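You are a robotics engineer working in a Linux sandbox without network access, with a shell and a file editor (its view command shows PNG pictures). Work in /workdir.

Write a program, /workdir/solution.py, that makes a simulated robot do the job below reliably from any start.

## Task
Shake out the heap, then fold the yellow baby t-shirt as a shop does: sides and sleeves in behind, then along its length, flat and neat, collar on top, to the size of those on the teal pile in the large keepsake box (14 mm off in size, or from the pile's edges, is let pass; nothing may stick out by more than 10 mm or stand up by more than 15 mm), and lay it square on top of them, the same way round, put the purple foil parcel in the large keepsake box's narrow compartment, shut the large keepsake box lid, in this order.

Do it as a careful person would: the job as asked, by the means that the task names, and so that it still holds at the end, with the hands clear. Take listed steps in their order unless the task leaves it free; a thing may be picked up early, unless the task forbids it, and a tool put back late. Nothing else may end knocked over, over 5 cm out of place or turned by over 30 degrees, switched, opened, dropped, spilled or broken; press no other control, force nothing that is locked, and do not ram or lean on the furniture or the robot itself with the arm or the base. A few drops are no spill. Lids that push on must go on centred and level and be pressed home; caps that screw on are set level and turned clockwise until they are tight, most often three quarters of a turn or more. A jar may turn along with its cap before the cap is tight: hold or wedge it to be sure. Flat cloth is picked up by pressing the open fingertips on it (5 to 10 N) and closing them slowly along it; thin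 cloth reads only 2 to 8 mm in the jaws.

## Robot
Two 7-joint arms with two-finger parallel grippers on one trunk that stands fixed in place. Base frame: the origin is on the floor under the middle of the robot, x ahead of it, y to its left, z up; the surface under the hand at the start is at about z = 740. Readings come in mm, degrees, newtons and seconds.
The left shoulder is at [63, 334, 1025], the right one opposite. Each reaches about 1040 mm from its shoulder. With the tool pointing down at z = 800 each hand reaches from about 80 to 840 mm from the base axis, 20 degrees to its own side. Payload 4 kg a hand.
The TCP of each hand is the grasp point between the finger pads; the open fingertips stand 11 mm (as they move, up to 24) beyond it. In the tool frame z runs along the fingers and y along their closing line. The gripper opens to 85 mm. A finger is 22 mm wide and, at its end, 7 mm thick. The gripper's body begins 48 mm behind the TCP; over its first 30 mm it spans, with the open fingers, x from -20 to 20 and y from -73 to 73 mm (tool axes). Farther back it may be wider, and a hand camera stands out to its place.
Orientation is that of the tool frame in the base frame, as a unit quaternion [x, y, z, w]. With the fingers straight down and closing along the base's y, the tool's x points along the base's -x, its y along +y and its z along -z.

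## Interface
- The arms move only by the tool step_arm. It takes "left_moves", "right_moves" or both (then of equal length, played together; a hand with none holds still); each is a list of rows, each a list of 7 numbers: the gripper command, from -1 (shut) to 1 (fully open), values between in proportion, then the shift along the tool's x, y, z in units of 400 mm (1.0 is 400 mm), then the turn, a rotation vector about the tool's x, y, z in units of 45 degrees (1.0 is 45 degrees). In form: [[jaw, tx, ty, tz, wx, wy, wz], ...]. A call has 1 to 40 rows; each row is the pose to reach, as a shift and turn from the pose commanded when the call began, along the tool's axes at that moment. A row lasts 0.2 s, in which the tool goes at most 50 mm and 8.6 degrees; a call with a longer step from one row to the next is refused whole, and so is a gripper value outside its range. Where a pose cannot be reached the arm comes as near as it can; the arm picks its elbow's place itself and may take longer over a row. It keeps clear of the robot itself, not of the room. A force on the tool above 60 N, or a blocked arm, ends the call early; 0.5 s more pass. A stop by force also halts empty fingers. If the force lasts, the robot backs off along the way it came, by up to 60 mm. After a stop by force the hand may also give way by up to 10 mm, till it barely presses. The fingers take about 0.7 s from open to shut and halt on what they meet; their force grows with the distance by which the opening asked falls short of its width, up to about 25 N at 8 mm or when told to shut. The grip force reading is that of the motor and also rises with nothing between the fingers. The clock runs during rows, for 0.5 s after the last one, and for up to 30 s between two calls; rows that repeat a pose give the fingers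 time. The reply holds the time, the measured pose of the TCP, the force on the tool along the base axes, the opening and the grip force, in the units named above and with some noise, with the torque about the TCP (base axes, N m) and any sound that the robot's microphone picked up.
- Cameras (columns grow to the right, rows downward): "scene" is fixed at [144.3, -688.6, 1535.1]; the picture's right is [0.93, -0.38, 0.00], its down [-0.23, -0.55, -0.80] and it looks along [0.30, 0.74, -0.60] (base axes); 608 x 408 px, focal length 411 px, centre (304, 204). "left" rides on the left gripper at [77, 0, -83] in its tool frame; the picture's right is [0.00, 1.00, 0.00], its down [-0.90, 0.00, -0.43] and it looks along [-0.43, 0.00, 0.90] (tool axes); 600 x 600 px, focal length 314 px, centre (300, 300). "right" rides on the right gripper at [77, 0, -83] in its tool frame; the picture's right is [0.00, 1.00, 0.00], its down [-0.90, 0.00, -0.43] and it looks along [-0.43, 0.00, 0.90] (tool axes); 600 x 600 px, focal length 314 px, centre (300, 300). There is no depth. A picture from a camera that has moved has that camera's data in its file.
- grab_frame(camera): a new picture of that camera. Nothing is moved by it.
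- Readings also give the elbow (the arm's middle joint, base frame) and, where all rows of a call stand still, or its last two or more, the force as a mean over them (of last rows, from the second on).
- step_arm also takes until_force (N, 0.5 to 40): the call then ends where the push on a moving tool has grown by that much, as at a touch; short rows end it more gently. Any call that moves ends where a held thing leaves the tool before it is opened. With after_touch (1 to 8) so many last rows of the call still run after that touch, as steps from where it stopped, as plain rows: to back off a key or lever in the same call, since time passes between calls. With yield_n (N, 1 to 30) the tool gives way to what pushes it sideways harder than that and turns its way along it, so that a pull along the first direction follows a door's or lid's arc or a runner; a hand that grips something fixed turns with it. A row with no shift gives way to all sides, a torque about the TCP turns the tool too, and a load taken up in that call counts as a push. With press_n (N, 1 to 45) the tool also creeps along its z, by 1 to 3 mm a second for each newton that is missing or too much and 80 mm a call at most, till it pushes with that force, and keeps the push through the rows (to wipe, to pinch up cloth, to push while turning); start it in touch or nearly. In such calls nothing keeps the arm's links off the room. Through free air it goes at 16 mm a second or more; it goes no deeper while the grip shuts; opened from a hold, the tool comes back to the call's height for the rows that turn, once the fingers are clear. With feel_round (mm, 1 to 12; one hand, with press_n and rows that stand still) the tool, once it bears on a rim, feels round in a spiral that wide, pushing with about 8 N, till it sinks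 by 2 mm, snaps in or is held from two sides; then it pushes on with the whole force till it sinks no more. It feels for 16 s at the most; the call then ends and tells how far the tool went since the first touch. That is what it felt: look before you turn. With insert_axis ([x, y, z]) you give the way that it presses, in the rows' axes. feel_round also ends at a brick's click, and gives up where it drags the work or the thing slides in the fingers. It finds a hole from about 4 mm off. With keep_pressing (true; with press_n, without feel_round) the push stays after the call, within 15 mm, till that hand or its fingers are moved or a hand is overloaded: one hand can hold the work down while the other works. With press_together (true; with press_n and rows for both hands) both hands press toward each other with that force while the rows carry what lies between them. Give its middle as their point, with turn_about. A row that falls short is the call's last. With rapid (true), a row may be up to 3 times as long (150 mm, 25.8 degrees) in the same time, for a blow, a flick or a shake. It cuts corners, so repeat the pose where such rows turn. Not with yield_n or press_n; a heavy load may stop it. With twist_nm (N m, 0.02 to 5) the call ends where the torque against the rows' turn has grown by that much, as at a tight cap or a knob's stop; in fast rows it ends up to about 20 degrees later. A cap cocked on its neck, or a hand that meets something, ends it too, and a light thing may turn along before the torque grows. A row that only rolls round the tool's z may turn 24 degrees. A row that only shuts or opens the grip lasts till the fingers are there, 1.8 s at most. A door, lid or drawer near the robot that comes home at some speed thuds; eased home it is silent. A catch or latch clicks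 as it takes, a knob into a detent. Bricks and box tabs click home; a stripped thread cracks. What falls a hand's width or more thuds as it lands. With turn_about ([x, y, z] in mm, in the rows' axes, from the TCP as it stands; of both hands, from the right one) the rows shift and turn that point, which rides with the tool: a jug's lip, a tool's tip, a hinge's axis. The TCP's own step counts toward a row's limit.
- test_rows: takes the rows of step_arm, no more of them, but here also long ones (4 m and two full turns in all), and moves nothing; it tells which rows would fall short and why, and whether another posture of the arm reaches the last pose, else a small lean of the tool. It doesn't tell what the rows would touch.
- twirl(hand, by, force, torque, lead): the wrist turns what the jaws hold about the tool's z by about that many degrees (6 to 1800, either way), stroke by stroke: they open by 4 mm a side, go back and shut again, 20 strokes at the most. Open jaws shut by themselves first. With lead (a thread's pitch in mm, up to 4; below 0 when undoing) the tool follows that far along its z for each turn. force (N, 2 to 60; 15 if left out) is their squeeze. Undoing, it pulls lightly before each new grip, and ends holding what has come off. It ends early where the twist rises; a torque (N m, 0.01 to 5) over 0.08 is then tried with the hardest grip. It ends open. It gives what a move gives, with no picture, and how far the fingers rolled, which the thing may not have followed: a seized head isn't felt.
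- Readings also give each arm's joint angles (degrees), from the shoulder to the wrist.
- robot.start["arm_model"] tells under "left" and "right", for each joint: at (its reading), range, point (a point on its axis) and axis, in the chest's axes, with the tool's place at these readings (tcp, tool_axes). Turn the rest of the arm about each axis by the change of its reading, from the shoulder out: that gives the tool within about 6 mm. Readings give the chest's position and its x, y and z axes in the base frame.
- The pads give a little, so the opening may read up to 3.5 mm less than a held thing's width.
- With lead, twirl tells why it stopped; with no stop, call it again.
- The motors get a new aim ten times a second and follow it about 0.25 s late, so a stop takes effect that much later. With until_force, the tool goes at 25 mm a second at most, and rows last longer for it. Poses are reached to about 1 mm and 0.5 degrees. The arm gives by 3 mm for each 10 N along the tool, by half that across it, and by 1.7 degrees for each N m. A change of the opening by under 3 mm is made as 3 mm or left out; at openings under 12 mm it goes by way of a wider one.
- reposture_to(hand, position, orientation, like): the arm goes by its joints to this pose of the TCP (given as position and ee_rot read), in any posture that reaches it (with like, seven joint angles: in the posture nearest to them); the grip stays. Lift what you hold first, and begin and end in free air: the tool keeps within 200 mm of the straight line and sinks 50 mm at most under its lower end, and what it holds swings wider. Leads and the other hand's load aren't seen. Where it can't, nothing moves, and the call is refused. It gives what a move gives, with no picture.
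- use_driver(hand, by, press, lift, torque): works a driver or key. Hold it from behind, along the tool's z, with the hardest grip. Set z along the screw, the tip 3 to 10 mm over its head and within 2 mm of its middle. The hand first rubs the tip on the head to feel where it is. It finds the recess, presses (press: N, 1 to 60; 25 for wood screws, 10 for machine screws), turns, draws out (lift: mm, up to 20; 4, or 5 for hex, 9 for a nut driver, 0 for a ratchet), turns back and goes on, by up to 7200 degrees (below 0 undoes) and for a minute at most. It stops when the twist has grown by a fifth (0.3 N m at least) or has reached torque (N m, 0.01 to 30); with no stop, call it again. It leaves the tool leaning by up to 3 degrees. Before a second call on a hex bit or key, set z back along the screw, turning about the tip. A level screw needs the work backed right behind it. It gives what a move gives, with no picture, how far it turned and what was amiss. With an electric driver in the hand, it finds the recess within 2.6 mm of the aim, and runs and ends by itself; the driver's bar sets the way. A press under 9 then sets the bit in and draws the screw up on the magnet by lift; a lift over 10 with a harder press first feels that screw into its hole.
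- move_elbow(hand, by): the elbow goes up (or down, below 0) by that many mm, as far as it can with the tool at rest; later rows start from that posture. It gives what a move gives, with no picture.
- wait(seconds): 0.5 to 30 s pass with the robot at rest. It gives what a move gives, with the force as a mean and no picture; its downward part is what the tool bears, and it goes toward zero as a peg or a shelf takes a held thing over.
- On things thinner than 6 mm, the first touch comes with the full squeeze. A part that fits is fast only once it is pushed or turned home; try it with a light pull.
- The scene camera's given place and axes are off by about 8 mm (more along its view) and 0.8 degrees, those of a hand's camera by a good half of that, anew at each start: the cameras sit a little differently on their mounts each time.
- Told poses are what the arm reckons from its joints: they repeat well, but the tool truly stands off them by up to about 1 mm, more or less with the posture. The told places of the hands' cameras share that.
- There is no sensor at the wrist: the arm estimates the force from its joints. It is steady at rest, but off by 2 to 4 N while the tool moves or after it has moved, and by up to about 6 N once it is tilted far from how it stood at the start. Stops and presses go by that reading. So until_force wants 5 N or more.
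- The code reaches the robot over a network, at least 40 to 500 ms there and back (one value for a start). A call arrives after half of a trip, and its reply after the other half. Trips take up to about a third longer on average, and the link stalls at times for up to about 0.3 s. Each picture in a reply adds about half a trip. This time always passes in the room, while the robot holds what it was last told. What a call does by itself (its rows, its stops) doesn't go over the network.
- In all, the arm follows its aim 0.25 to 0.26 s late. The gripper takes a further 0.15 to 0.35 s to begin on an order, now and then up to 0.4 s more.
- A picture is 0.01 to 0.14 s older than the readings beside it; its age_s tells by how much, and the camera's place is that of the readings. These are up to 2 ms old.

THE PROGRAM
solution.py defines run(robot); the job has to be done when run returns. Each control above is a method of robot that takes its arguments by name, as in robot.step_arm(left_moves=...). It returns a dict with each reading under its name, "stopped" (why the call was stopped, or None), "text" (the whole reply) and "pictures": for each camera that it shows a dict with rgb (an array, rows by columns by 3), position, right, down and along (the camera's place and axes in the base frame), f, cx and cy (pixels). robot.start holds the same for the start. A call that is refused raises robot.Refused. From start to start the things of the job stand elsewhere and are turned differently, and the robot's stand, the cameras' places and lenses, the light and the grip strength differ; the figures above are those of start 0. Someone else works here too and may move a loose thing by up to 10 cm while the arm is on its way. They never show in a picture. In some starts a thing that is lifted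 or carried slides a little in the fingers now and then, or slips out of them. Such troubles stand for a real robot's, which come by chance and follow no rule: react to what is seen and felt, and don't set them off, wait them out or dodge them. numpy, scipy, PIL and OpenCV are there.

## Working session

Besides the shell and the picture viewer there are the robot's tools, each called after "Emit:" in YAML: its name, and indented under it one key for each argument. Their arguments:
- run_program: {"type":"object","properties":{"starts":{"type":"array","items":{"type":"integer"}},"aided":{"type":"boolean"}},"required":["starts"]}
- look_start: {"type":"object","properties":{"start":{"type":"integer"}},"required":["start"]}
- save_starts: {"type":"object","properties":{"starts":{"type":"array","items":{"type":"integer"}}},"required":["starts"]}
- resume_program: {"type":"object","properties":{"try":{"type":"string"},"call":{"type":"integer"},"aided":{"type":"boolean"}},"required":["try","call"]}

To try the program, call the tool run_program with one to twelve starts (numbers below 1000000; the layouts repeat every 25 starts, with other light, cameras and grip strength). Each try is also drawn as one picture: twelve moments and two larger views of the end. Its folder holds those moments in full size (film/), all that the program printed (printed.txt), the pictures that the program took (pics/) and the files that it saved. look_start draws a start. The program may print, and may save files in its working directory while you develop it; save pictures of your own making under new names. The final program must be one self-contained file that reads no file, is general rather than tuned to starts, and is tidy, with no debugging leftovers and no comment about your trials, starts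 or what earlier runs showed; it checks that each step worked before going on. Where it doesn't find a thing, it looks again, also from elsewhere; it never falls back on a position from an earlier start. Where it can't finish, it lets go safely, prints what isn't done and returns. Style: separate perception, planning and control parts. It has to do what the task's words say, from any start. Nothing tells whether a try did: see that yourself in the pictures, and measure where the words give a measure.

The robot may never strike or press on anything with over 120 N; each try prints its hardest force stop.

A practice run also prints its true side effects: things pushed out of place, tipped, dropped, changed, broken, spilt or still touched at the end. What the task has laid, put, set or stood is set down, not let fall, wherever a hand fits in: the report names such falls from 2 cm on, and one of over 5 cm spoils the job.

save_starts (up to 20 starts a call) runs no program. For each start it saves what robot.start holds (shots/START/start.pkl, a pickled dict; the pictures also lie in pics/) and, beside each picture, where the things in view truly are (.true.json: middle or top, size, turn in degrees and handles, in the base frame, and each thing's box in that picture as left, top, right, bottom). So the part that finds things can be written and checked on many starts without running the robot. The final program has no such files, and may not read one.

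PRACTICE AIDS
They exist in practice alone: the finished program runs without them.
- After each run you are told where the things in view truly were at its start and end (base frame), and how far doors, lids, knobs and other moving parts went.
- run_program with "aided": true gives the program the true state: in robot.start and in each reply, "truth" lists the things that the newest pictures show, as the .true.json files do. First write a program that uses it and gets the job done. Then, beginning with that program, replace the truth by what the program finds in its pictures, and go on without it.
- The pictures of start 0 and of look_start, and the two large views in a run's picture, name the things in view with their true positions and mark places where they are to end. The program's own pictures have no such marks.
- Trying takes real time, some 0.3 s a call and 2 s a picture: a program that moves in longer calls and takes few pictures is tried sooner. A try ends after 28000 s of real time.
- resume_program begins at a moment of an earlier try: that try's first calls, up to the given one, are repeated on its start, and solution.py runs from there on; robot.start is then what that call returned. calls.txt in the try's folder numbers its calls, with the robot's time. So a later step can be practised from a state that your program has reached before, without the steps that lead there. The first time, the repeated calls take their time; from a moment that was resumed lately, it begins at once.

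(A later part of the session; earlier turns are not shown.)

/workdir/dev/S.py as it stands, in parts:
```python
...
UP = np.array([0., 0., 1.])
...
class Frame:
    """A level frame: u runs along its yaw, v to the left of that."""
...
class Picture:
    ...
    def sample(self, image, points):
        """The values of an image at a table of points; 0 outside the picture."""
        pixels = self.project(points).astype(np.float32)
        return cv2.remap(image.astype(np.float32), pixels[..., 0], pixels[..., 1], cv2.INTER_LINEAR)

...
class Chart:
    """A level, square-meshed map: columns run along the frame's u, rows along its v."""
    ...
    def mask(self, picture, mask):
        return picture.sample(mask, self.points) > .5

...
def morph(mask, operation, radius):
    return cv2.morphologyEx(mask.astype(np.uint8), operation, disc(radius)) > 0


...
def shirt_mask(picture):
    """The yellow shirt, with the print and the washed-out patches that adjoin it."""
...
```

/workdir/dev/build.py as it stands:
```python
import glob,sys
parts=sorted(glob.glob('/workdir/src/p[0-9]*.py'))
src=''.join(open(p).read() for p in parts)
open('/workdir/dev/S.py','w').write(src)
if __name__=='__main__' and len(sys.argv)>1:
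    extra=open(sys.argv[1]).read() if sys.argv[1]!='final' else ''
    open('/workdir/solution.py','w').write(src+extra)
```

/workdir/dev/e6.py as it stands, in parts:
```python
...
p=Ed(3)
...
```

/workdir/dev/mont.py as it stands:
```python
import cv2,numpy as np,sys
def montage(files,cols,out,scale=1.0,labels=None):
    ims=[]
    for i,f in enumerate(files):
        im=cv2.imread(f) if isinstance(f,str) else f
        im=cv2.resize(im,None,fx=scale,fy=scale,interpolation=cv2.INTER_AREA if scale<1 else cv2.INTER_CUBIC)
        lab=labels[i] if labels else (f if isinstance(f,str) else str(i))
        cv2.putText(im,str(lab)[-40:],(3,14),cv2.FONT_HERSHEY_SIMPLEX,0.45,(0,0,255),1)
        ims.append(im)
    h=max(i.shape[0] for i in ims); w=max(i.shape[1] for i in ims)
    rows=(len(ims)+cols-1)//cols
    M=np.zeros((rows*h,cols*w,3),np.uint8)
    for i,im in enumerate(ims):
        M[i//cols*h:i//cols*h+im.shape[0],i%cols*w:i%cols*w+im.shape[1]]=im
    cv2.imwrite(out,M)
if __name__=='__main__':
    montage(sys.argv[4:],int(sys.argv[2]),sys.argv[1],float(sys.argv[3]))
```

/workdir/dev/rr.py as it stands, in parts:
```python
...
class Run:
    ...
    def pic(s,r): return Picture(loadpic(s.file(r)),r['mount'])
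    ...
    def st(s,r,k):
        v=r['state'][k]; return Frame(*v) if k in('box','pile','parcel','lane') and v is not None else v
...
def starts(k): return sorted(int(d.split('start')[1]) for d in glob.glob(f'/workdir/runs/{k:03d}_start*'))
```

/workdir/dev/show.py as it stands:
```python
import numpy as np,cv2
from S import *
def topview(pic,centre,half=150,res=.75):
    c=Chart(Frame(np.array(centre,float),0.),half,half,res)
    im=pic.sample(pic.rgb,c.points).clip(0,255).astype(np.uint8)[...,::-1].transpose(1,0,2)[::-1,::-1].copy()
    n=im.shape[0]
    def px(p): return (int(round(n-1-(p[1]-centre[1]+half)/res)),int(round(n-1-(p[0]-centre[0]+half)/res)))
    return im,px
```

View /workdir/view/b.png

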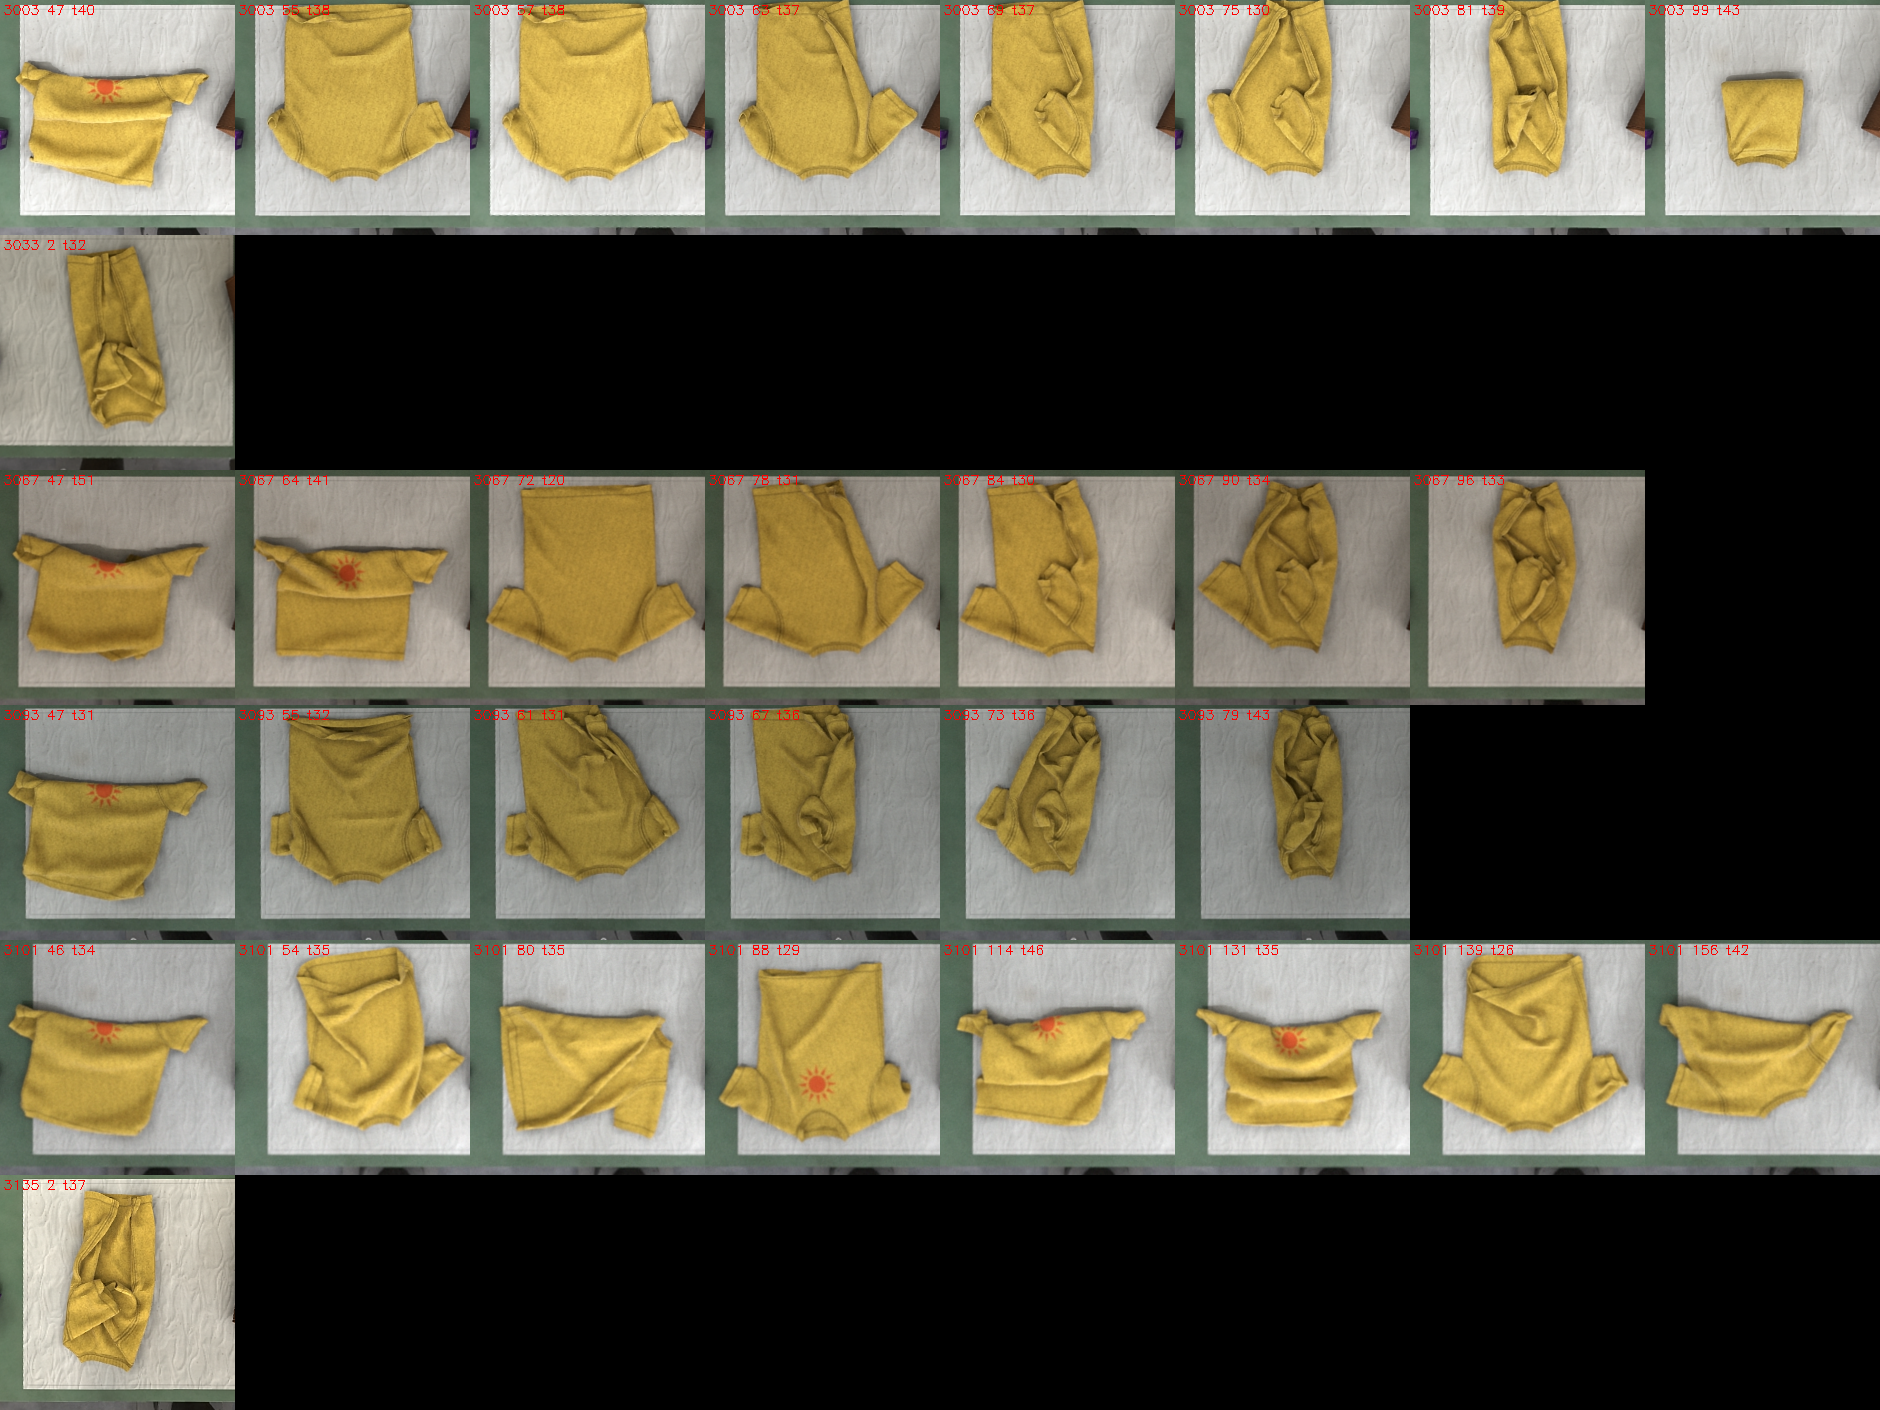

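View /workdir/view/a.png

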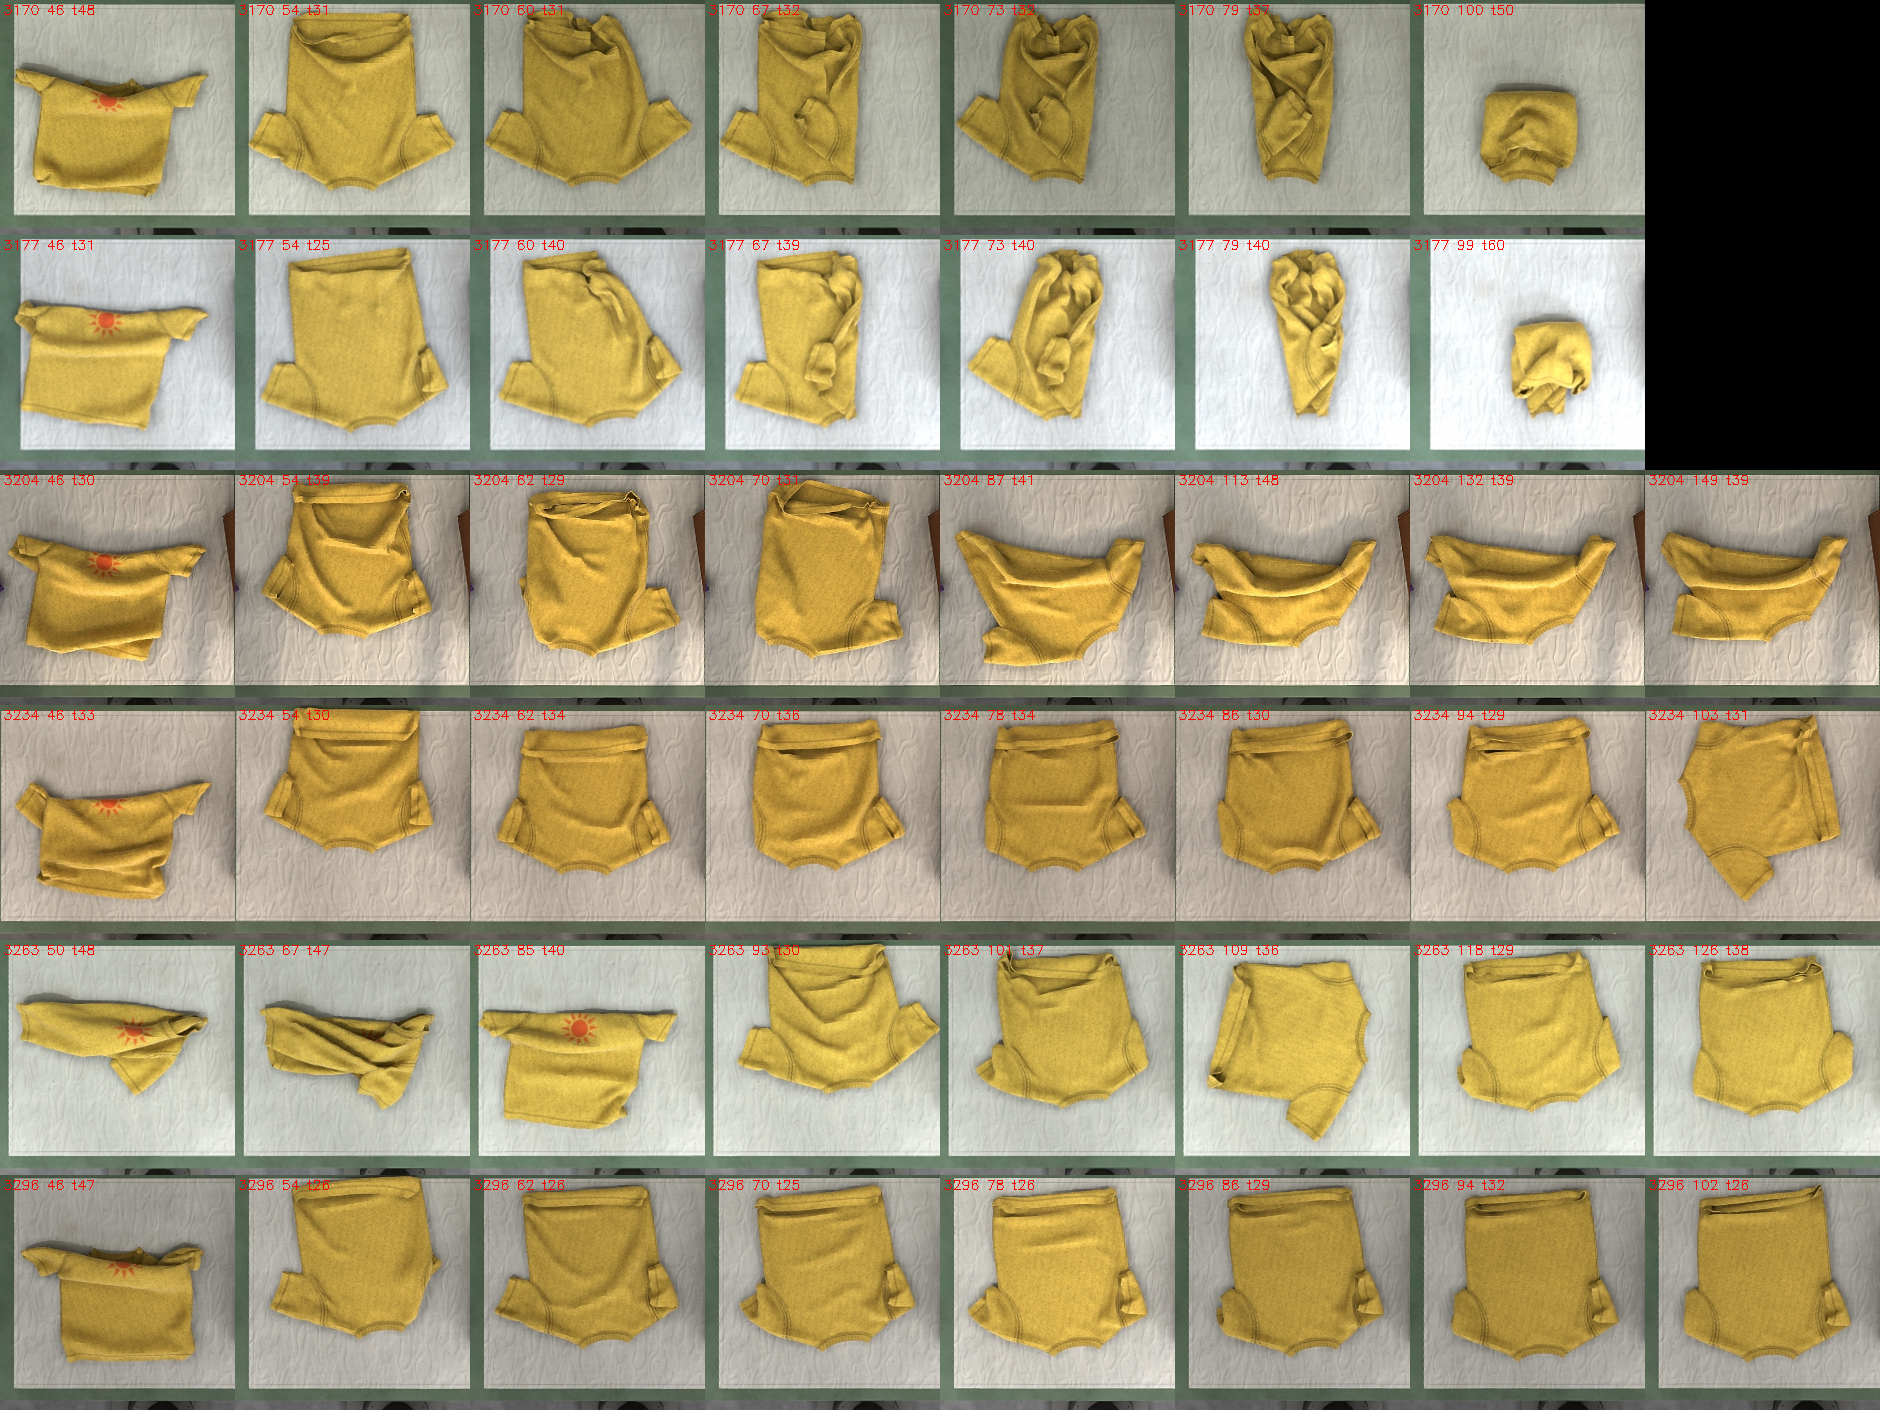

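```bash
cd /workdir/dev; cat > t40.py <<'E'
from rr import *
ims=[];labs=[]
for k in ('020','021','022'):
    R=Run(3033,k)
    for r in R.rec:
        if r['where'][:1]==[] or 'shirt_outline' not in r['where']:
            im=cv2.imread(r['file']); ims.append(cv2.resize(im,(330,330),interpolation=cv2.INTER_AREA)); labs.append('%s %d %s'%(k,r['n'],r['cam']))
    while len(ims)%5: ims.append(np.zeros((330,330,3),np.uint8)); labs.append('')
montage(ims,5,'/workdir/view/a.png',1,labs)
E
python3 t40.py; grep -v PIC ../runs/022_start3033/log.txt | sed -E 's/ q\[[^]]*\]//g; s/ +/ /g' | cut -c1-250 | sed -n 3,22p
```

```text
4 [280|10] take_cloth<fold_M move 0 l[644.6 28. 801.1 -80.3 4.1 -24.7] F[-1.8 -1.6 1.8] w34.3 el54 g0.1 
5 [282|11] take_cloth<fold_M move 0 r[662.5 -69.2 800.3 -79.8 -1.8 9.9] F[-1.5 0.5 -0.8] w34.1 el31 g0.1 
6 [286|58] take_cloth<fold_M step 9 l[645.1 27. 747.3 -80.1 4.6 -24.9] F[-2.1 -1.6 8.4] w2.4 el61 g35.5 r[664.3 -69. 745. -80.1 -1.2 9.8] F[-2.9 0.8 7.1] w1.9 el32 g35.7 
7 [290|102] fold_M step 16 l[354.6 -21.3 768.6 -80.3 4.2 -24.8] F[ 0.4 -1.6 1.1] w2.4 el97 g35.7 r[ 373.5 -120.8 768.1 -80.2 -1.8 9.6] F[-2.4 0.9 -0.7] w1.7 el14 g35.7 
8 [296|143] fold_M step 20 l[354.7 -23.6 749.5 -80.4 11.4 -23.9] F[-3.8 -2. 14.6] w3.6 el90 g36.2 r[ 370.7 -120.4 746.2 -80. 5.4 11.1] F[-6.8 0.1 16.1] w4.3 el19 g12.3 
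9 [298|158] fold_M move 0 l[355.1 -23.8 749.8 -80.2 11.7 -24. ] F[-4.3 -2.2 15.2] w3.6 el42 g35.4 
10 [300|170] fold_M step 5 l[416.5 -10.7 836.2 -80. 11.2 -23.6] F[-1. -3.1 1.1] w3.6 el86 g35.6 r[ 434.2 -110.5 835.3 -80. 5.1 11.1] F[-2.1 1.3 -0.8] w3.6 el37 g9.2 
13 [302|183] fold_M move 0 l[416.4 -11. 836.2 -80. 11.2 -23.6] F[-0.5 -3.5 1.4] w3.6 el74 g35.7 
14 [307|208] fold_M step 22 l[ 360.1 -380.8 958.2 -76.1 11.1 -23.2] F[-0.5 -1.6 1.8] w3.6 el45 g36.1 r[ 386.2 -477.9 956.3 -75.6 2.2 10.8] F[-2.2 1.5 -0.3] w3.1 el65 g8.9 
15 [309|220] fold_M step 3 l[ 435. -361. 913.6 -75.9 17.6 -21.7] F[-1.2 -2.4 1.7] w3.6 el40 g36.0 r[ 461.5 -458.8 912.7 -75.7 9. 12.7] F[-1.2 2.2 0.1] w3.1 el76 g8.9 
16 [310|229] fold_M move 0 r[ 461.2 -458.7 913.1 -75.7 9.1 12.6] F[-1.2 2. 0.3] w3.1 el76 g9.3 
17 [312|241] fold_M step 3 l[ 494.6 -346.3 860.2 -76.1 25.4 -19.6] F[-1.2 0. 1.2] w3.6 el26 g35.9 r[ 520.9 -443.3 858.3 -75.9 16.8 14.4] F[-3.8 0.1 1.3] w3.1 el74 g8.8 
18 [313|257] fold_M move 0 r[ 520.8 -443.8 859. -75.9 16.9 14.4] F[-3.9 -0.1 1.4] w3.1 el69 g8.8 
19 [314|275] fold_M step 3 l[ 532.2 -337.6 803.9 -75.8 30.4 -18.5] F[ 0.7 -1.6 2.4] w3.6 el11 g35.8 r[ 558.8 -433.9 802.4 -75.8 21.9 15.8] F[-1.9 1.7 2. ] w3.6 el56 g9.8 
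20 [318|306] fold_M step 7 l[ 576.9 -325.2 892.7 -75.9 30.5 -18.2] F[-0.7 0.5 2.2] w24.5 el22 g0.1 r[ 603.4 -422.4 892. -75.9 22. 15.6] F[-2.3 1.5 -0.6] w23.5 el64 g0.2 
21 [321|309] send<inspect<box_view step 16 l[ 341. 230.5 1170.2 19.6 0.2 -0.4] F[-0.3 -1. -0.2] w85.2 el1 g0.1 r[ 448.8 -433.2 1108.4 14.5 8.2 0. ] F[-1.2 1.4 -0.3] w85.2 el12 g0.0 
23 [323|312] send<inspect step 3 l[ 340.7 230.3 1170.6 19.5 0.2 -0.2] F[-0.6 -0.9 0.2] w85.2 el1 g0.0 r[ 445.1 -379.2 988.4 14.3 8.1 -8.2] F[0.3 0. 2. ] w85.2 el10 g0.0 
25 [325|314] send<inspect step 2 l[ 340.7 230.4 1170.7 19.5 0.2 -0.2] F[-0.4 -0.4 -0.3] w85.2 el1 g0.1 r[ 445.7 -430.3 985.4 14.6 8.2 8. ] F[-2. 2.1 -0.7] w85.2 el10 g0.0 
```

View /workdir/view/a.png

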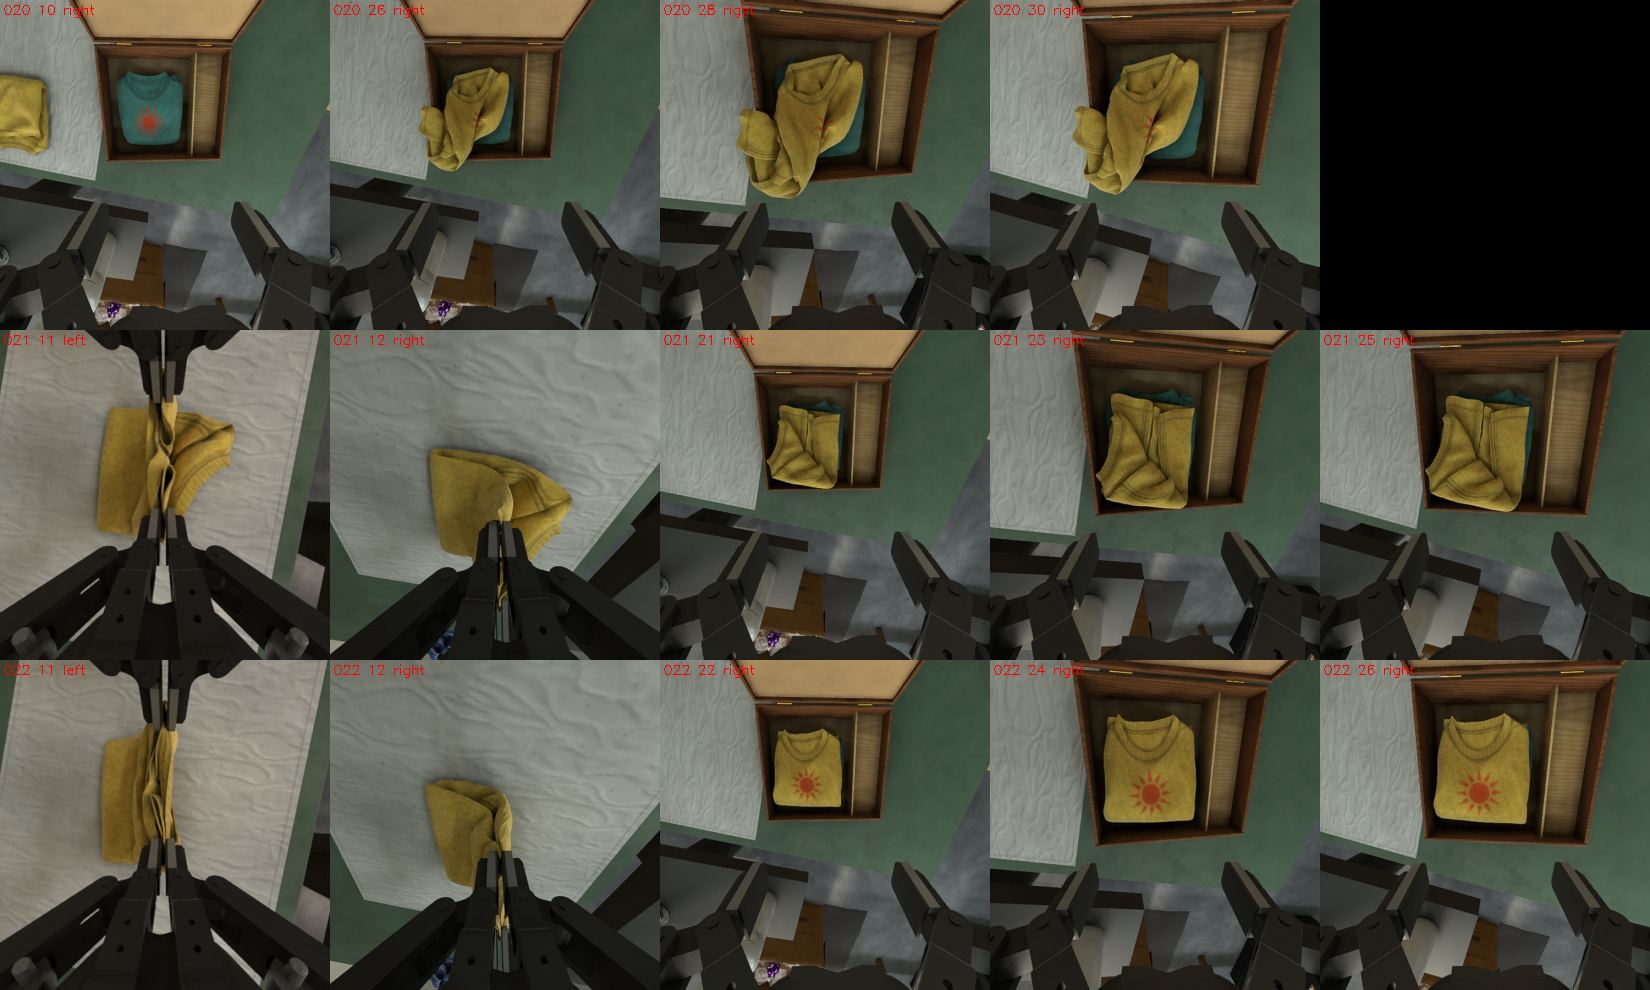

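```bash
cd /workdir/runs; for k in 016 017 018 019; do echo == $k; awk '/^def resumed/{p=1} p&&/^$/{p=0} p' ${k}_start3033/solution.py | cut -c1-330; done; grep -E "pats|stroke" 019_start3033/log.txt | grep step | sed -E 's/ q\[[^]]*\]//g; s/ +/ /g' | cut -c1-160 | head -8; cd ../dev; cat t37.py | head -30; grep -h "move_parcel" ../runs/012_start3003/log.txt | sed -E 's/ q\[[^]]*\]//g; s/ +/ /g' | cut -c1-170
```

```text
== 016
def resumed(job):
    job.measure_box()
    fp = job.shirt_outline(); frame = strip_frame(fp, Frame(job.lane.at(55., 0.), job.lane.yaw), (60., 150.))
    pile_O(job, frame)
== 017
def resumed(job):
    fp = job.shirt_outline(); frame = strip_frame(fp, Frame(job.lane.at(55., 0.), job.lane.yaw))
    up('half', sum=402., v=50.)
    job.fold_in_half(frame, fp); job.measure_box()
    pile_O(job, frame, inset=43., opening=40., anchor=True, height=4., lean0=5., release=(24., 38., 0.), snap=False,
           steps=((-140., 235., 5.), (-88., 170., 5.), (-70., 125., 10.), (-15., 80., 20.), (32., 38., 25.), (42., 18., 25.)))
    stereo(job, 'right', job.pile.at(0., 0., 20.), job.pile.yaw)
== 018
def resumed(job):
    P = job.pile
    pat(job, P, [(-52., 32.), (-52., -32.)]); stereo(job, 'right', P.at(0., 0., 20.), P.yaw)
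    pat(job, P, [(-64., 20.), (-64., -20.), (-20., 30.), (-20., -30.), (70., 0.)], 30.); stereo(job, 'right', P.at(0., 0., 20.), P.yaw)
== 019
def resumed(job):
    fp = job.shirt_outline(); frame = strip_frame(fp, Frame(job.lane.at(55., 0.), job.lane.yaw))
    for s in (-1, 1): stroke(job, frame, [(155., s * 86., 36.), (155., s * 70., 8.), (155., s * 42., 6.)])
    lane_stereo(job, frame, 160.)
    pats(job, frame, [(70., 30.), (70., -30.), (105., 0.), (135., 25.), (135., -25.)])
    lane_stereo(job, frame, 160.)
    fp = job.shirt_outline(); frame = strip_frame(fp, frame)
    up('half', sum=420., v=48., lean1=25., drop=20., release=(22., 32., 0.))
    job.fold_in_half(frame, fp); job.measure_box()
    pile_O(job, frame, inset=58., opening=54., anchor=True, height=4., lean0=4., release=(24., 50., 0.), snap=False,
           steps=((-140., 225., 5.), (-92., 155., 5.), (-78., 112., 10.), (-28., 72., 20.), (18., 36., 25.), (28., 18., 25.)))
    stereo(job, 'right', job.pile.at(0., 0., 20.), job.pile.yaw)
import glob,pickle,sys,numpy as np
tot=0
for f in sorted(glob.glob(f'/workdir/runs/{sys.argv[1]}_start*/rec.pkl')):
    rec=pickle.load(open(f,'rb')); last={}; out=[]; tot+=1
    for r in rec:
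        if not isinstance(r,dict) or 'truth' not in r: continue
        for k,t in r['truth'].items():
            if 'centre' not in t or 'lid' in k or 'teal' in k: continue
            c=np.array(t['centre'][:2]); w=r.get('where',[''])
            if k in last and np.linalg.norm(c-last[k][0])>12:
                if 'yellow' in k and not ('survey' in w or ('survey' in last[k][2])): pass
                elif 'parcel' in k and 'move_parcel' in last[k][2]: pass
                else: out.append('%s %s %d(%s)->%d(%s)'%(k[-9:],(c-last[k][0]).round(),last[k][1],last[k][2][-2:][0],r['n'],w[-2:][0]))
            last[k]=(c,r['n'],w)
    if out: print(f.split('/')[3],'; '.join(out)[:200])
print(tot)
113 [299|1989] send<move_parcel<stow_parcel step 14 l[482.6 519.1 817.4 -98.5 -0.6 -5.1] F[-0.4 -0.4 -0.3] w75.2 el27 g0.0 r[ 340.2 -230.4 1169.9 -19.9 0.3 0.2] F[-0.9 2.
114 [299|1990] move_parcel<stow_parcel PIC left
115 [301|1991] move_parcel<stow_parcel step 3 l[482.6 520. 758. -98.4 -0.6 -5.1] F[ 1.1 0. -0.3] w75.2 el28 g0.0 
116 [302|1993] move_parcel<stow_parcel step 1 l[482.5 519.6 757.7 -98.4 -0.6 -5.1] F[ 0.5 -0.5 -0.5] w39.6 el28 g1.0 
117 [304|1996] move_parcel<stow_parcel step 5 l[482.5 519.3 888.6 -98.3 -0.5 -5. ] F[-0.4 -0.1 -2. ] w39.6 el29 g1.2 
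118 [307|2002] send<move_parcel<stow_parcel step 16 l[ 495.6 -205.1 880. -26.6 4.5 -1.8] F[ 1. -0.8 -2.1] w39.6 el46 g1.0 r[ 341. -566.4 1168.9 -20. 0.2 0.3] F[-0.8 2.9 0
119 [307|2003] move_parcel<stow_parcel PIC left
120 [309|2005] move_parcel<stow_parcel step 2 l[ 495.2 -206. 846.7 -26.6 4.5 -2.3] F[ 0.3 -1.7 -1.2] w39.6 el50 g0.9 
121 [313|2012] move_parcel<stow_parcel step 19 l[ 496.1 -205.8 799.2 -26.6 4.4 -2.2] F[-0.8 0.6 0.7] w39.6 el51 g1.1 STOP stopped in row 19 (left hand): the force on the 
122 [314|2016] move_parcel<stow_parcel step 1 l[ 497.3 -203.7 798.5 -26.5 4.4 -2.3] F[-0.2 2.4 0. ] w46.0 el52 g0.1 
123 [316|2023] move_parcel<stow_parcel step 6 l[ 496.5 -205.8 880.5 -26.5 4.4 -2.2] F[-0.7 0.6 -1.6] w46.4 el44 g0.1 
```

```bash
cd /workdir/runs; awk '/^def variant/{p=1} p' 012_start3003/solution.py | cut -c1-260 | head -20; for d in 012_start* 011_start*; do echo -n "$d: "; grep -h "move_parcel<stow_parcel step" $d/log.txt | grep -v send | sed -E 's/.* (w[0-9.]+) el[0-9]+ q\[[^]]*\] (g[0-9.]+).*/\1\/\2/' | head -5| tr '\n' ' '; echo; done; python3 ../dev/t37.py 011;  python3 ../dev/t37.py 012; python3 ../dev/t37.py 010; python3 ../dev/t37.py 007;python3 ../dev/t37.py 006
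```

```text
def variant(job): return ['survey', 'stack_shirt', 'stow_parcel', 'shut_lid']
012_start3003: w75.2/g0.0 w39.6/g1.0 w39.6/g1.2 w39.6/g0.9 w39.6/g1.1 
012_start3033: w75.1/g0.0 w38.4/g0.1 
012_start3067: w74.8/g0.0 w39.1/g4.4 w39.1/g4.9 w39.1/g4.7 w39.1/g4.9 
012_start3093: w75.1/g0.0 w38.8/g7.7 w38.8/g6.8 w38.8/g7.3 w38.8/g7.4 
012_start3101: w75.1/g0.1 w40.0/g0.6 w39.1/g0.0 w39.1/g0.1 w39.1/g0.0 
012_start3135: w75.1/g0.0 w38.0/g0.1 w38.0/g0.0 
012_start3170: w75.2/g0.0 w38.8/g4.9 w38.8/g5.2 w38.8/g4.2 w38.8/g4.5 
012_start3177: w74.8/g0.1 w38.8/g8.0 w38.8/g7.9 w38.8/g7.2 w38.8/g8.4 
012_start3204: w75.2/g0.1 w39.6/g0.7 w39.6/g1.0 w39.6/g0.8 w39.6/g1.6 
012_start3234: w75.2/g0.1 w38.3/g16.1 w38.0/g0.0 
012_start3263: w77.1/g3.4 w37.1/g0.1 w37.1/g0.0 w37.1/g0.0 w37.1/g0.0 
012_start3296: w75.1/g0.1 w38.7/g7.7 w38.7/g8.0 w38.7/g8.6 w38.7/g7.9 
011_start2000: 45 [106|486] move_parcel<stow_parcel step 3 l[547.8 709.9 815.8  35.3   0.1  -0.2] F[-1.   0.2  0.2] w75.2 el56 q[-28  53  23  63 -20  67  15] r[ 338.6 -229.5 1169.   -20.3    0.2    0.2] F[ 0.5  1.  -0.3] w75.2 el7 q[-19  -1 -37  80  -1 100 -38]  47 [108|489] move_parcel<stow_parcel step 3 l[547.1 709.9 755.4  35.4  -0.   -0.3] F[-1.7  0.3 -2.2] w75.2 el56 q[-28  58  21  66 -21  60  16]  48 [109|490] move_parcel<stow_parcel step 1 l[547.8 709.6 756.5  35.4  -0.   -0.3] F[-0.8  0.5  0.7] w29.6 el56 q[-28  58  21  66 -21  60  16]  
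011_start2003: 64 [162|716] move_parcel<stow_parcel step 14 l[483.2 520.3 817.4 -98.5  -1.   -5.1] F[-0.1  0.9 -1.6] w75.2 el55 q[-38  38 -17  96   8  51 118] r[ 339.9 -230.  1169.6  -20.     0.4    0.1] F[ 0.  0. -1.] w75.2 el6 q[-23  -1 -40  80  -1 100 -38]  66 [164|720] move_parcel<stow_parcel step 3 l[487.  520.3 763.6 -98.5   0.1  -4.7] F[ 3.8 -2.6 10. ] w76.9 el57 q[-38  43 -16  98  10  42 117]  67 [166|722] move_parcel<stow_parcel step 1 l[482.9 519.8 758.  -98.5  -0.6  -4.9] F[ 0.4 -0.5 -1.1] w0.0 el57 q[-37  44 -16  99  10  42 116]  
011_start2005: 61 [184|825] move_parcel<stow_parcel step 18 l[ 339.4  649.5 1166.4   20.    -0.2   -0. ] F[0.3 0.1 0.6] w75.2 el31 q[-32  17  27  61  -8 104  36] r[463.1 485.3 825.4  49.5  25.8  30.6] F[-0.3 -0.7 -3.1] w75.2 el8 q[ 70  71   7  33  10  38 -26]  63 [186|828] move_parcel<stow_parcel step 3 r[463.8 485.4 764.5  49.5  26.3  30.8] F[ 0.9 -0.4 -0.5] w75.2 el12 q[ 70  76   9  35  10  32 -28]  64 [188|831] move_parcel<stow_parcel step 1 r[463.6 484.8 764.   49.5  26.2  30.8] F[-0.1 -1.2 -1.5] w30.8 el12 q[ 70  76   8  35  10  32 -28]  
011_start2007: 95 [301|1402] move_parcel<stow_parcel step 6 l[576.7 475.  817.  -34.9   0.2  -0.2] F[-0.6  0.9  0.7] w75.1 el12 q[-17  42  -2  84   2  54  49] r[ 339.8 -230.8 1169.6  -20.     0.     0.1] F[ 0.2  1.9 -0.6] w75.1 el8 q[ 34  -2  14  82   0 100 -40]  97 [303|1404] move_parcel<stow_parcel step 3 l[576.1 475.4 757.5 -34.9   0.2  -0.2] F[-0.8 -0.6 -0.4] w75.1 el12 q[-17  48  -2  87   2  46  49]  98 [306|1407] move_parcel<stow_parcel step 1 l[577.1 475.3 757.5 -34.9   0.1  -0.1] F[-2.9  2.2  1.4] w35.5 el14 q[-17  48  -2  86   2  46  49]  99 [308|1409] move_parcel<stow_parcel step 5 l[576.8 475.3 886.7 -34.9   0.2  -0.2] F[ 1.7  0.5 -2.3] w35.5 el13 q[-18  37  -3  79   2  64  49]  100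 [310|1412] move_parcel<stow_parcel step 7 l[573.6 161.7 836.7  -8.1   0.4   0.1] F[ 0.6  0.3 -2.3] w35.5 el5 q[20 41  3 82 -2 56 -8] r[ 339.8 -230.7 1169.6  -20.     0.     0.1] F[-0.1  2.  -0.4] w75.1 el8 q[ 34  -2  14  82   0 100 -40]  
011_start2008: 95 [288|1367] move_parcel<stow_parcel step 13 l[ 337.9  584.6 1169.1   20.3    0.2   -0.2] F[1.5 0.4 0.1] w74.8 el109 q[ 83 -20 101  71  20 104   3] r[464.  223.4 817.   37.6   0.2  -0.3] F[0.8 0.6 1.6] w75.1 el62 q[ 46  67 -31  37  29  82 -27]  97 [290|1369] move_parcel<stow_parcel step 3 r[463.7 223.3 757.5  37.4   0.4  -0.1] F[ 0.9 -0.7  1.4] w75.1 el70 q[ 45  70 -32  41  32  74 -29]  98 [292|1372] move_parcel<stow_parcel step 1 r[463.7 223.4 758.2  37.6   0.3  -0. ] F[ 0.9 -0.8  3.9] w34.3 el69 q[ 45  70 -32  41  32  75 -29]  99 [293|1374] move_parcel<stow_parcel step 5 r[463.  224.1 886.5  37.6   0.1  -0.1] F[ 0.   0.  -0.2] w34.0 el48 q[ 48  64 -32  28  29  91 -24]  100 [298|1379] move_parcel<stow_parcel step 16 l[ 338.9  228.9 1170.4   20.3    0.1   -0.1] F[-0.9 -0.4 -0.7] w74.8 el14 q[ 60  -4  37  82   2 101 -42] r[ 543.8 -524.4  881.7   14.1   -0.1   -0. ] F[ 1.3 -0.9  1.1] w34.0 el95 q[-41  40 -34  82  24  65  18]  
011_start2011: 95 [286|1378] move_parcel<stow_parcel step 14 l[ 338.8  601.7 1169.    20.    -0.1   -0.2] F[-0.2  0.8  0.7] w75.1 el90 q[  1  17  68  68 -17 105  42] r[524.2 241.  819.1  82.5   1.5   9.8] F[-1.5 -0.3  1.4] w75.1 el80 q[ 38  69 -42  36  36  74  21]  97 [288|1381] move_parcel<stow_parcel step 3 r[523.3 241.3 758.6  82.3   1.6  10.1] F[-1.7  0.4  0. ] w75.1 el86 q[ 37  72 -41  41  36  67  20]  98 [290|1385] move_parcel<stow_parcel step 1 r[523.4 241.3 759.7  82.2   1.3  10.1] F[-1.9 -0.9  2. ] w28.3 el87 q[ 37  72 -41  40  36  67  20]  
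011_start2012: 112 [354|1624] move_parcel<stow_parcel step 4 l[632.2 537.3 817.6 -18.9   0.2   0.1] F[ 1.7  0.8 -1.6] w74.9 el6 q[-20  51   0  66   0  63  39] r[ 339.8 -230.5 1169.9  -20.     0.1   -0.1] F[-1.6 -0.5  0.3] w75.1 el6 q[ 22  -2   3  81   0 101 -40]  114 [356|1627] move_parcel<stow_parcel step 3 l[632.  537.1 757.4 -19.    0.1  -0. ] F[2.1 0.6 1.5] w74.9 el6 q[-20  55   0  68   0  56  39]  115 [358|1630] move_parcel<stow_parcel step 1 l[632.  537.  758.5 -19.    0.2   0.1] F[1.4 1.7 3.3] w36.9 el6 q[-20  55   0  68   0  56  39]  116 [360|1633] move_parcel<stow_parcel step 5 l[631.7 536.8 887.6 -18.9   0.2   0.1] F[-0.4  0.9 -0.9] w36.9 el7 q[-20  47   0  60   0  73  39]  117 [362|1637] move_parcel<stow_parcel step 8 l[583.5 168.2 838.5  -0.1   0.1   0.2] F[ 1.6 -0.5 -0.6] w36.9 el8 q[ 20  42   4  80  -3  58 -15] r[ 339.8 -230.  1169.9  -20.     0.1   -0.1] F[-1.1 -0.8  0.9] w75.1 el6 q[ 22  -2   3  81   0 101 -40]  
011_start2014: 45 [116|559] move_parcel<stow_parcel step 14 l[ 337.9  637.9 1169.6   20.1    0.1    0. ] F[ 0.9 -1.1  0.2] w75.1 el25 q[-58  16 -15  62   4 103  24] r[420.9 279.1 820.5  43.1   3.4   3.5] F[0.7 0.6 0.4] w75.1 el123 q[-107  -71 -116   38  -59   85    4]  47 [118|561] move_parcel<stow_parcel step 3 r[420.4 279.  759.7  43.1   3.3   3.4] F[0.7 1.4 1. ] w75.1 el134 q[-105  -75 -116   42  -61   80    6]  48 [120|569] move_parcel<stow_parcel step 1 r[420.7 278.8 760.4  43.1   3.5   3.3] F[0.9 0.6 3.7] w36.3 el134 q[-105  -75 -116   42  -61   80    6]  49 [122|580] move_parcel<stow_parcel step 5 r[419.9 278.3 888.9  43.1   3.4   3.5] F[-0.2 -0.1  0.4] w36.3 el102 q[-109  -67 -114   31  -59   93    0]  50 [127|589] move_parcel<stow_parcel step 17 l[ 338.2  230.3 1169.    20.1    0.1    0. ] F[ 0.7  0.3 -0.5] w75.1 el10 q[-26  -1 -44  80  -1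 100 -38] r[ 414.7 -442.6  879.9   16.1    4.8    1.4] F[ 0.8  0.4 -0.5] w36.3 el201 q[-152  -34 -105  116  -44   60   84]  
011_start2016: 54 [143|596] move_parcel<stow_parcel step 19 l[378.3 815.5 811.3 -72.8  -0.1  -0.5] F[-1.  -0.1  0.9] w75.2 el56 q[-65  50 -17  72  14  61 120] r[ 340.1 -230.5 1169.3  -20.3    0.     0.1] F[ 0.   0.8 -0.5] w75.2 el177 q[100  22 118  83 -21 107  -6]  56 [145|598] move_parcel<stow_parcel step 3 l[377.1 815.  751.1 -72.8  -0.2  -0.4] F[-0.9  0.7 -0.3] w75.2 el57 q[-65  54 -16  75  16  53 119]  57 [147|601] move_parcel<stow_parcel step 1 l[377.5 814.9 752.2 -72.8  -0.   -0.4] F[-0.8  0.2  0.4] w31.7 el56 q[-65  54 -16  75  16  54 119]  
011_start2019: 95 [271|1187] move_parcel<stow_parcel step 3 l[492.3 596.  818.7   8.1   9.6   1. ] F[-1.4 -1.4 -0.3] w75.2 el66 q[-18  36  25 102 -31  40  52] r[ 339.3 -230.3 1169.7  -19.5   -0.3    0.1] F[ 0.4 -0.3 -1.6] w75.2 el9 q[ 34  -2  14  81   0 101 -39]  97 [272|1191] move_parcel<stow_parcel step 3 l[492.6 595.8 758.2   8.1   9.7   1. ] F[-0.4 -0.4 -1.1] w75.2 el61 q[-21  42  21 104 -36  32  58]  98 [274|1193] move_parcel<stow_parcel step 1 l[492.8 595.7 758.7   8.1   9.7   1. ] F[-0.6 -0.3  1.7] w33.3 el61 q[-21  42  21 104 -36  32  58]  
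011_start2022: 62 [178|868] move_parcel<stow_parcel step 16 l[ 339.4  651.4 1170.9   20.3   -0.     0.1] F[ 1.  -0.3  1.2] w74.8 el50 q[-25  18  39  60 -12 105  39] r[527.9 394.4 822.   30.3  30.3  17.2] F[-0.7 -0.9 -0.3] w75.2 el30 q[ 61  70 -13  34  40  51 -51]  64 [179|871] move_parcel<stow_parcel step 3 r[527.1 394.6 761.4  30.4  30.3  17.5] F[-0.9  0.2 -0.5] w75.2 el27 q[ 61  74 -11  37  41  45 -55]  65 [181|874] move_parcel<stow_parcel step 1 r[527.6 394.9 762.4  30.2  30.4  17.8] F[-2.   0.4  0.8] w31.6 el28 q[ 61  74 -11  38  41  44 -55]  
011_start2023: 112 [340|1726] move_parcel<stow_parcel step 10 l[588.3 418.8 817.7 -58.4  -0.4  -0.2] F[-0.8 -2.5  2.8] w75.2 el22 q[-4 42  9 84 -8 55 74] r[ 340.  -230.1 1170.3  -20.     0.    -0. ] F[-0.4  0.8 -0.1] w75.2 el1 q[  4  -1 -14  80   0 101 -39]  114 [341|1728] move_parcel<stow_parcel step 3 l[588.1 419.2 758.4 -58.2  -0.3  -0.1] F[ 0.  -0.8  1.1] w75.2 el21 q[-5 48  8 86 -8 47 74]  115 [343|1729] move_parcel<stow_parcel step 1 l[587.9 418.8 758.9 -58.2  -0.2  -0.1] F[-0.4 -1.   2.5] w31.4 el22 q[-5 47  8 86 -8 47 74]  
011_start2000 psake box [ 17. -94.] 29(spread_shirt)->57(box_view)
011_start2016 psake box [ 19. -61.] 38(spread_shirt)->43(spread_shirt)
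011_start2019 psake box [ -35. -134.] 27(spread_shirt)->84(lay_on_pile)
12
012_start3101 il parcel [55. 40.] 88(spread_shirt)->95(spread_shirt)
012_start3263 il parcel [-9. 59.] 145(measure_parcel)->147(move_parcel)
12
0
0
0
```

```bash
cd /workdir/dev; cat > t41.py <<'E'
from rr import *
ims=[];labs=[]
for k in ('012','011','010'):
  for n in starts(int(k)):
    R=Run(n,k)
    rs=[r for r in R.rec if r['cam']=='right' and 'box_view' in r['where'] and 'measure_box' not in r['where'] and 'shut_lid' not in r['where']]
    rs=[r for r in rs if 'lay_on_pile' in r['where']][:1] or rs[:1] or [r for r in R.rec if 'measure_box' in r['where']][:1]
    for r in rs:
        P=R.st(r,'pile') or R.st(r,'box'); c=Chart(Frame(P.origin+14*UP,P.yaw),150,150,1.5); p=R.pic(r)
        im=p.sample(p.rgb,c.points).clip(0,255).astype(np.uint8)[...,::-1].copy(); m=c.mask(p,shirt_mask(p))
        im[morph(m,cv2.MORPH_GRADIENT,1)]=(255,0,255)
        ims.append(im.transpose(1,0,2)[::-1,::-1].copy()); labs.append('%d'%n)
montage(ims,9,'/workdir/view/a.png',1,labs)
E
python3 t41.py 2>&1 | tail -3
```

```text
    s.n=n; s.dir=sorted(glob.glob(f'/workdir/runs/{k}_start{n}'))[-1]; s.rec=pickle.load(open(s.dir+'/rec.pkl','rb'))
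                                                                                         ~~~~^^^^^^^^^^^^^^^^^^^^^^^
FileNotFoundError: [Errno 2] No such file or directory: '/workdir/runs/010_start1000/rec.pkl'
```

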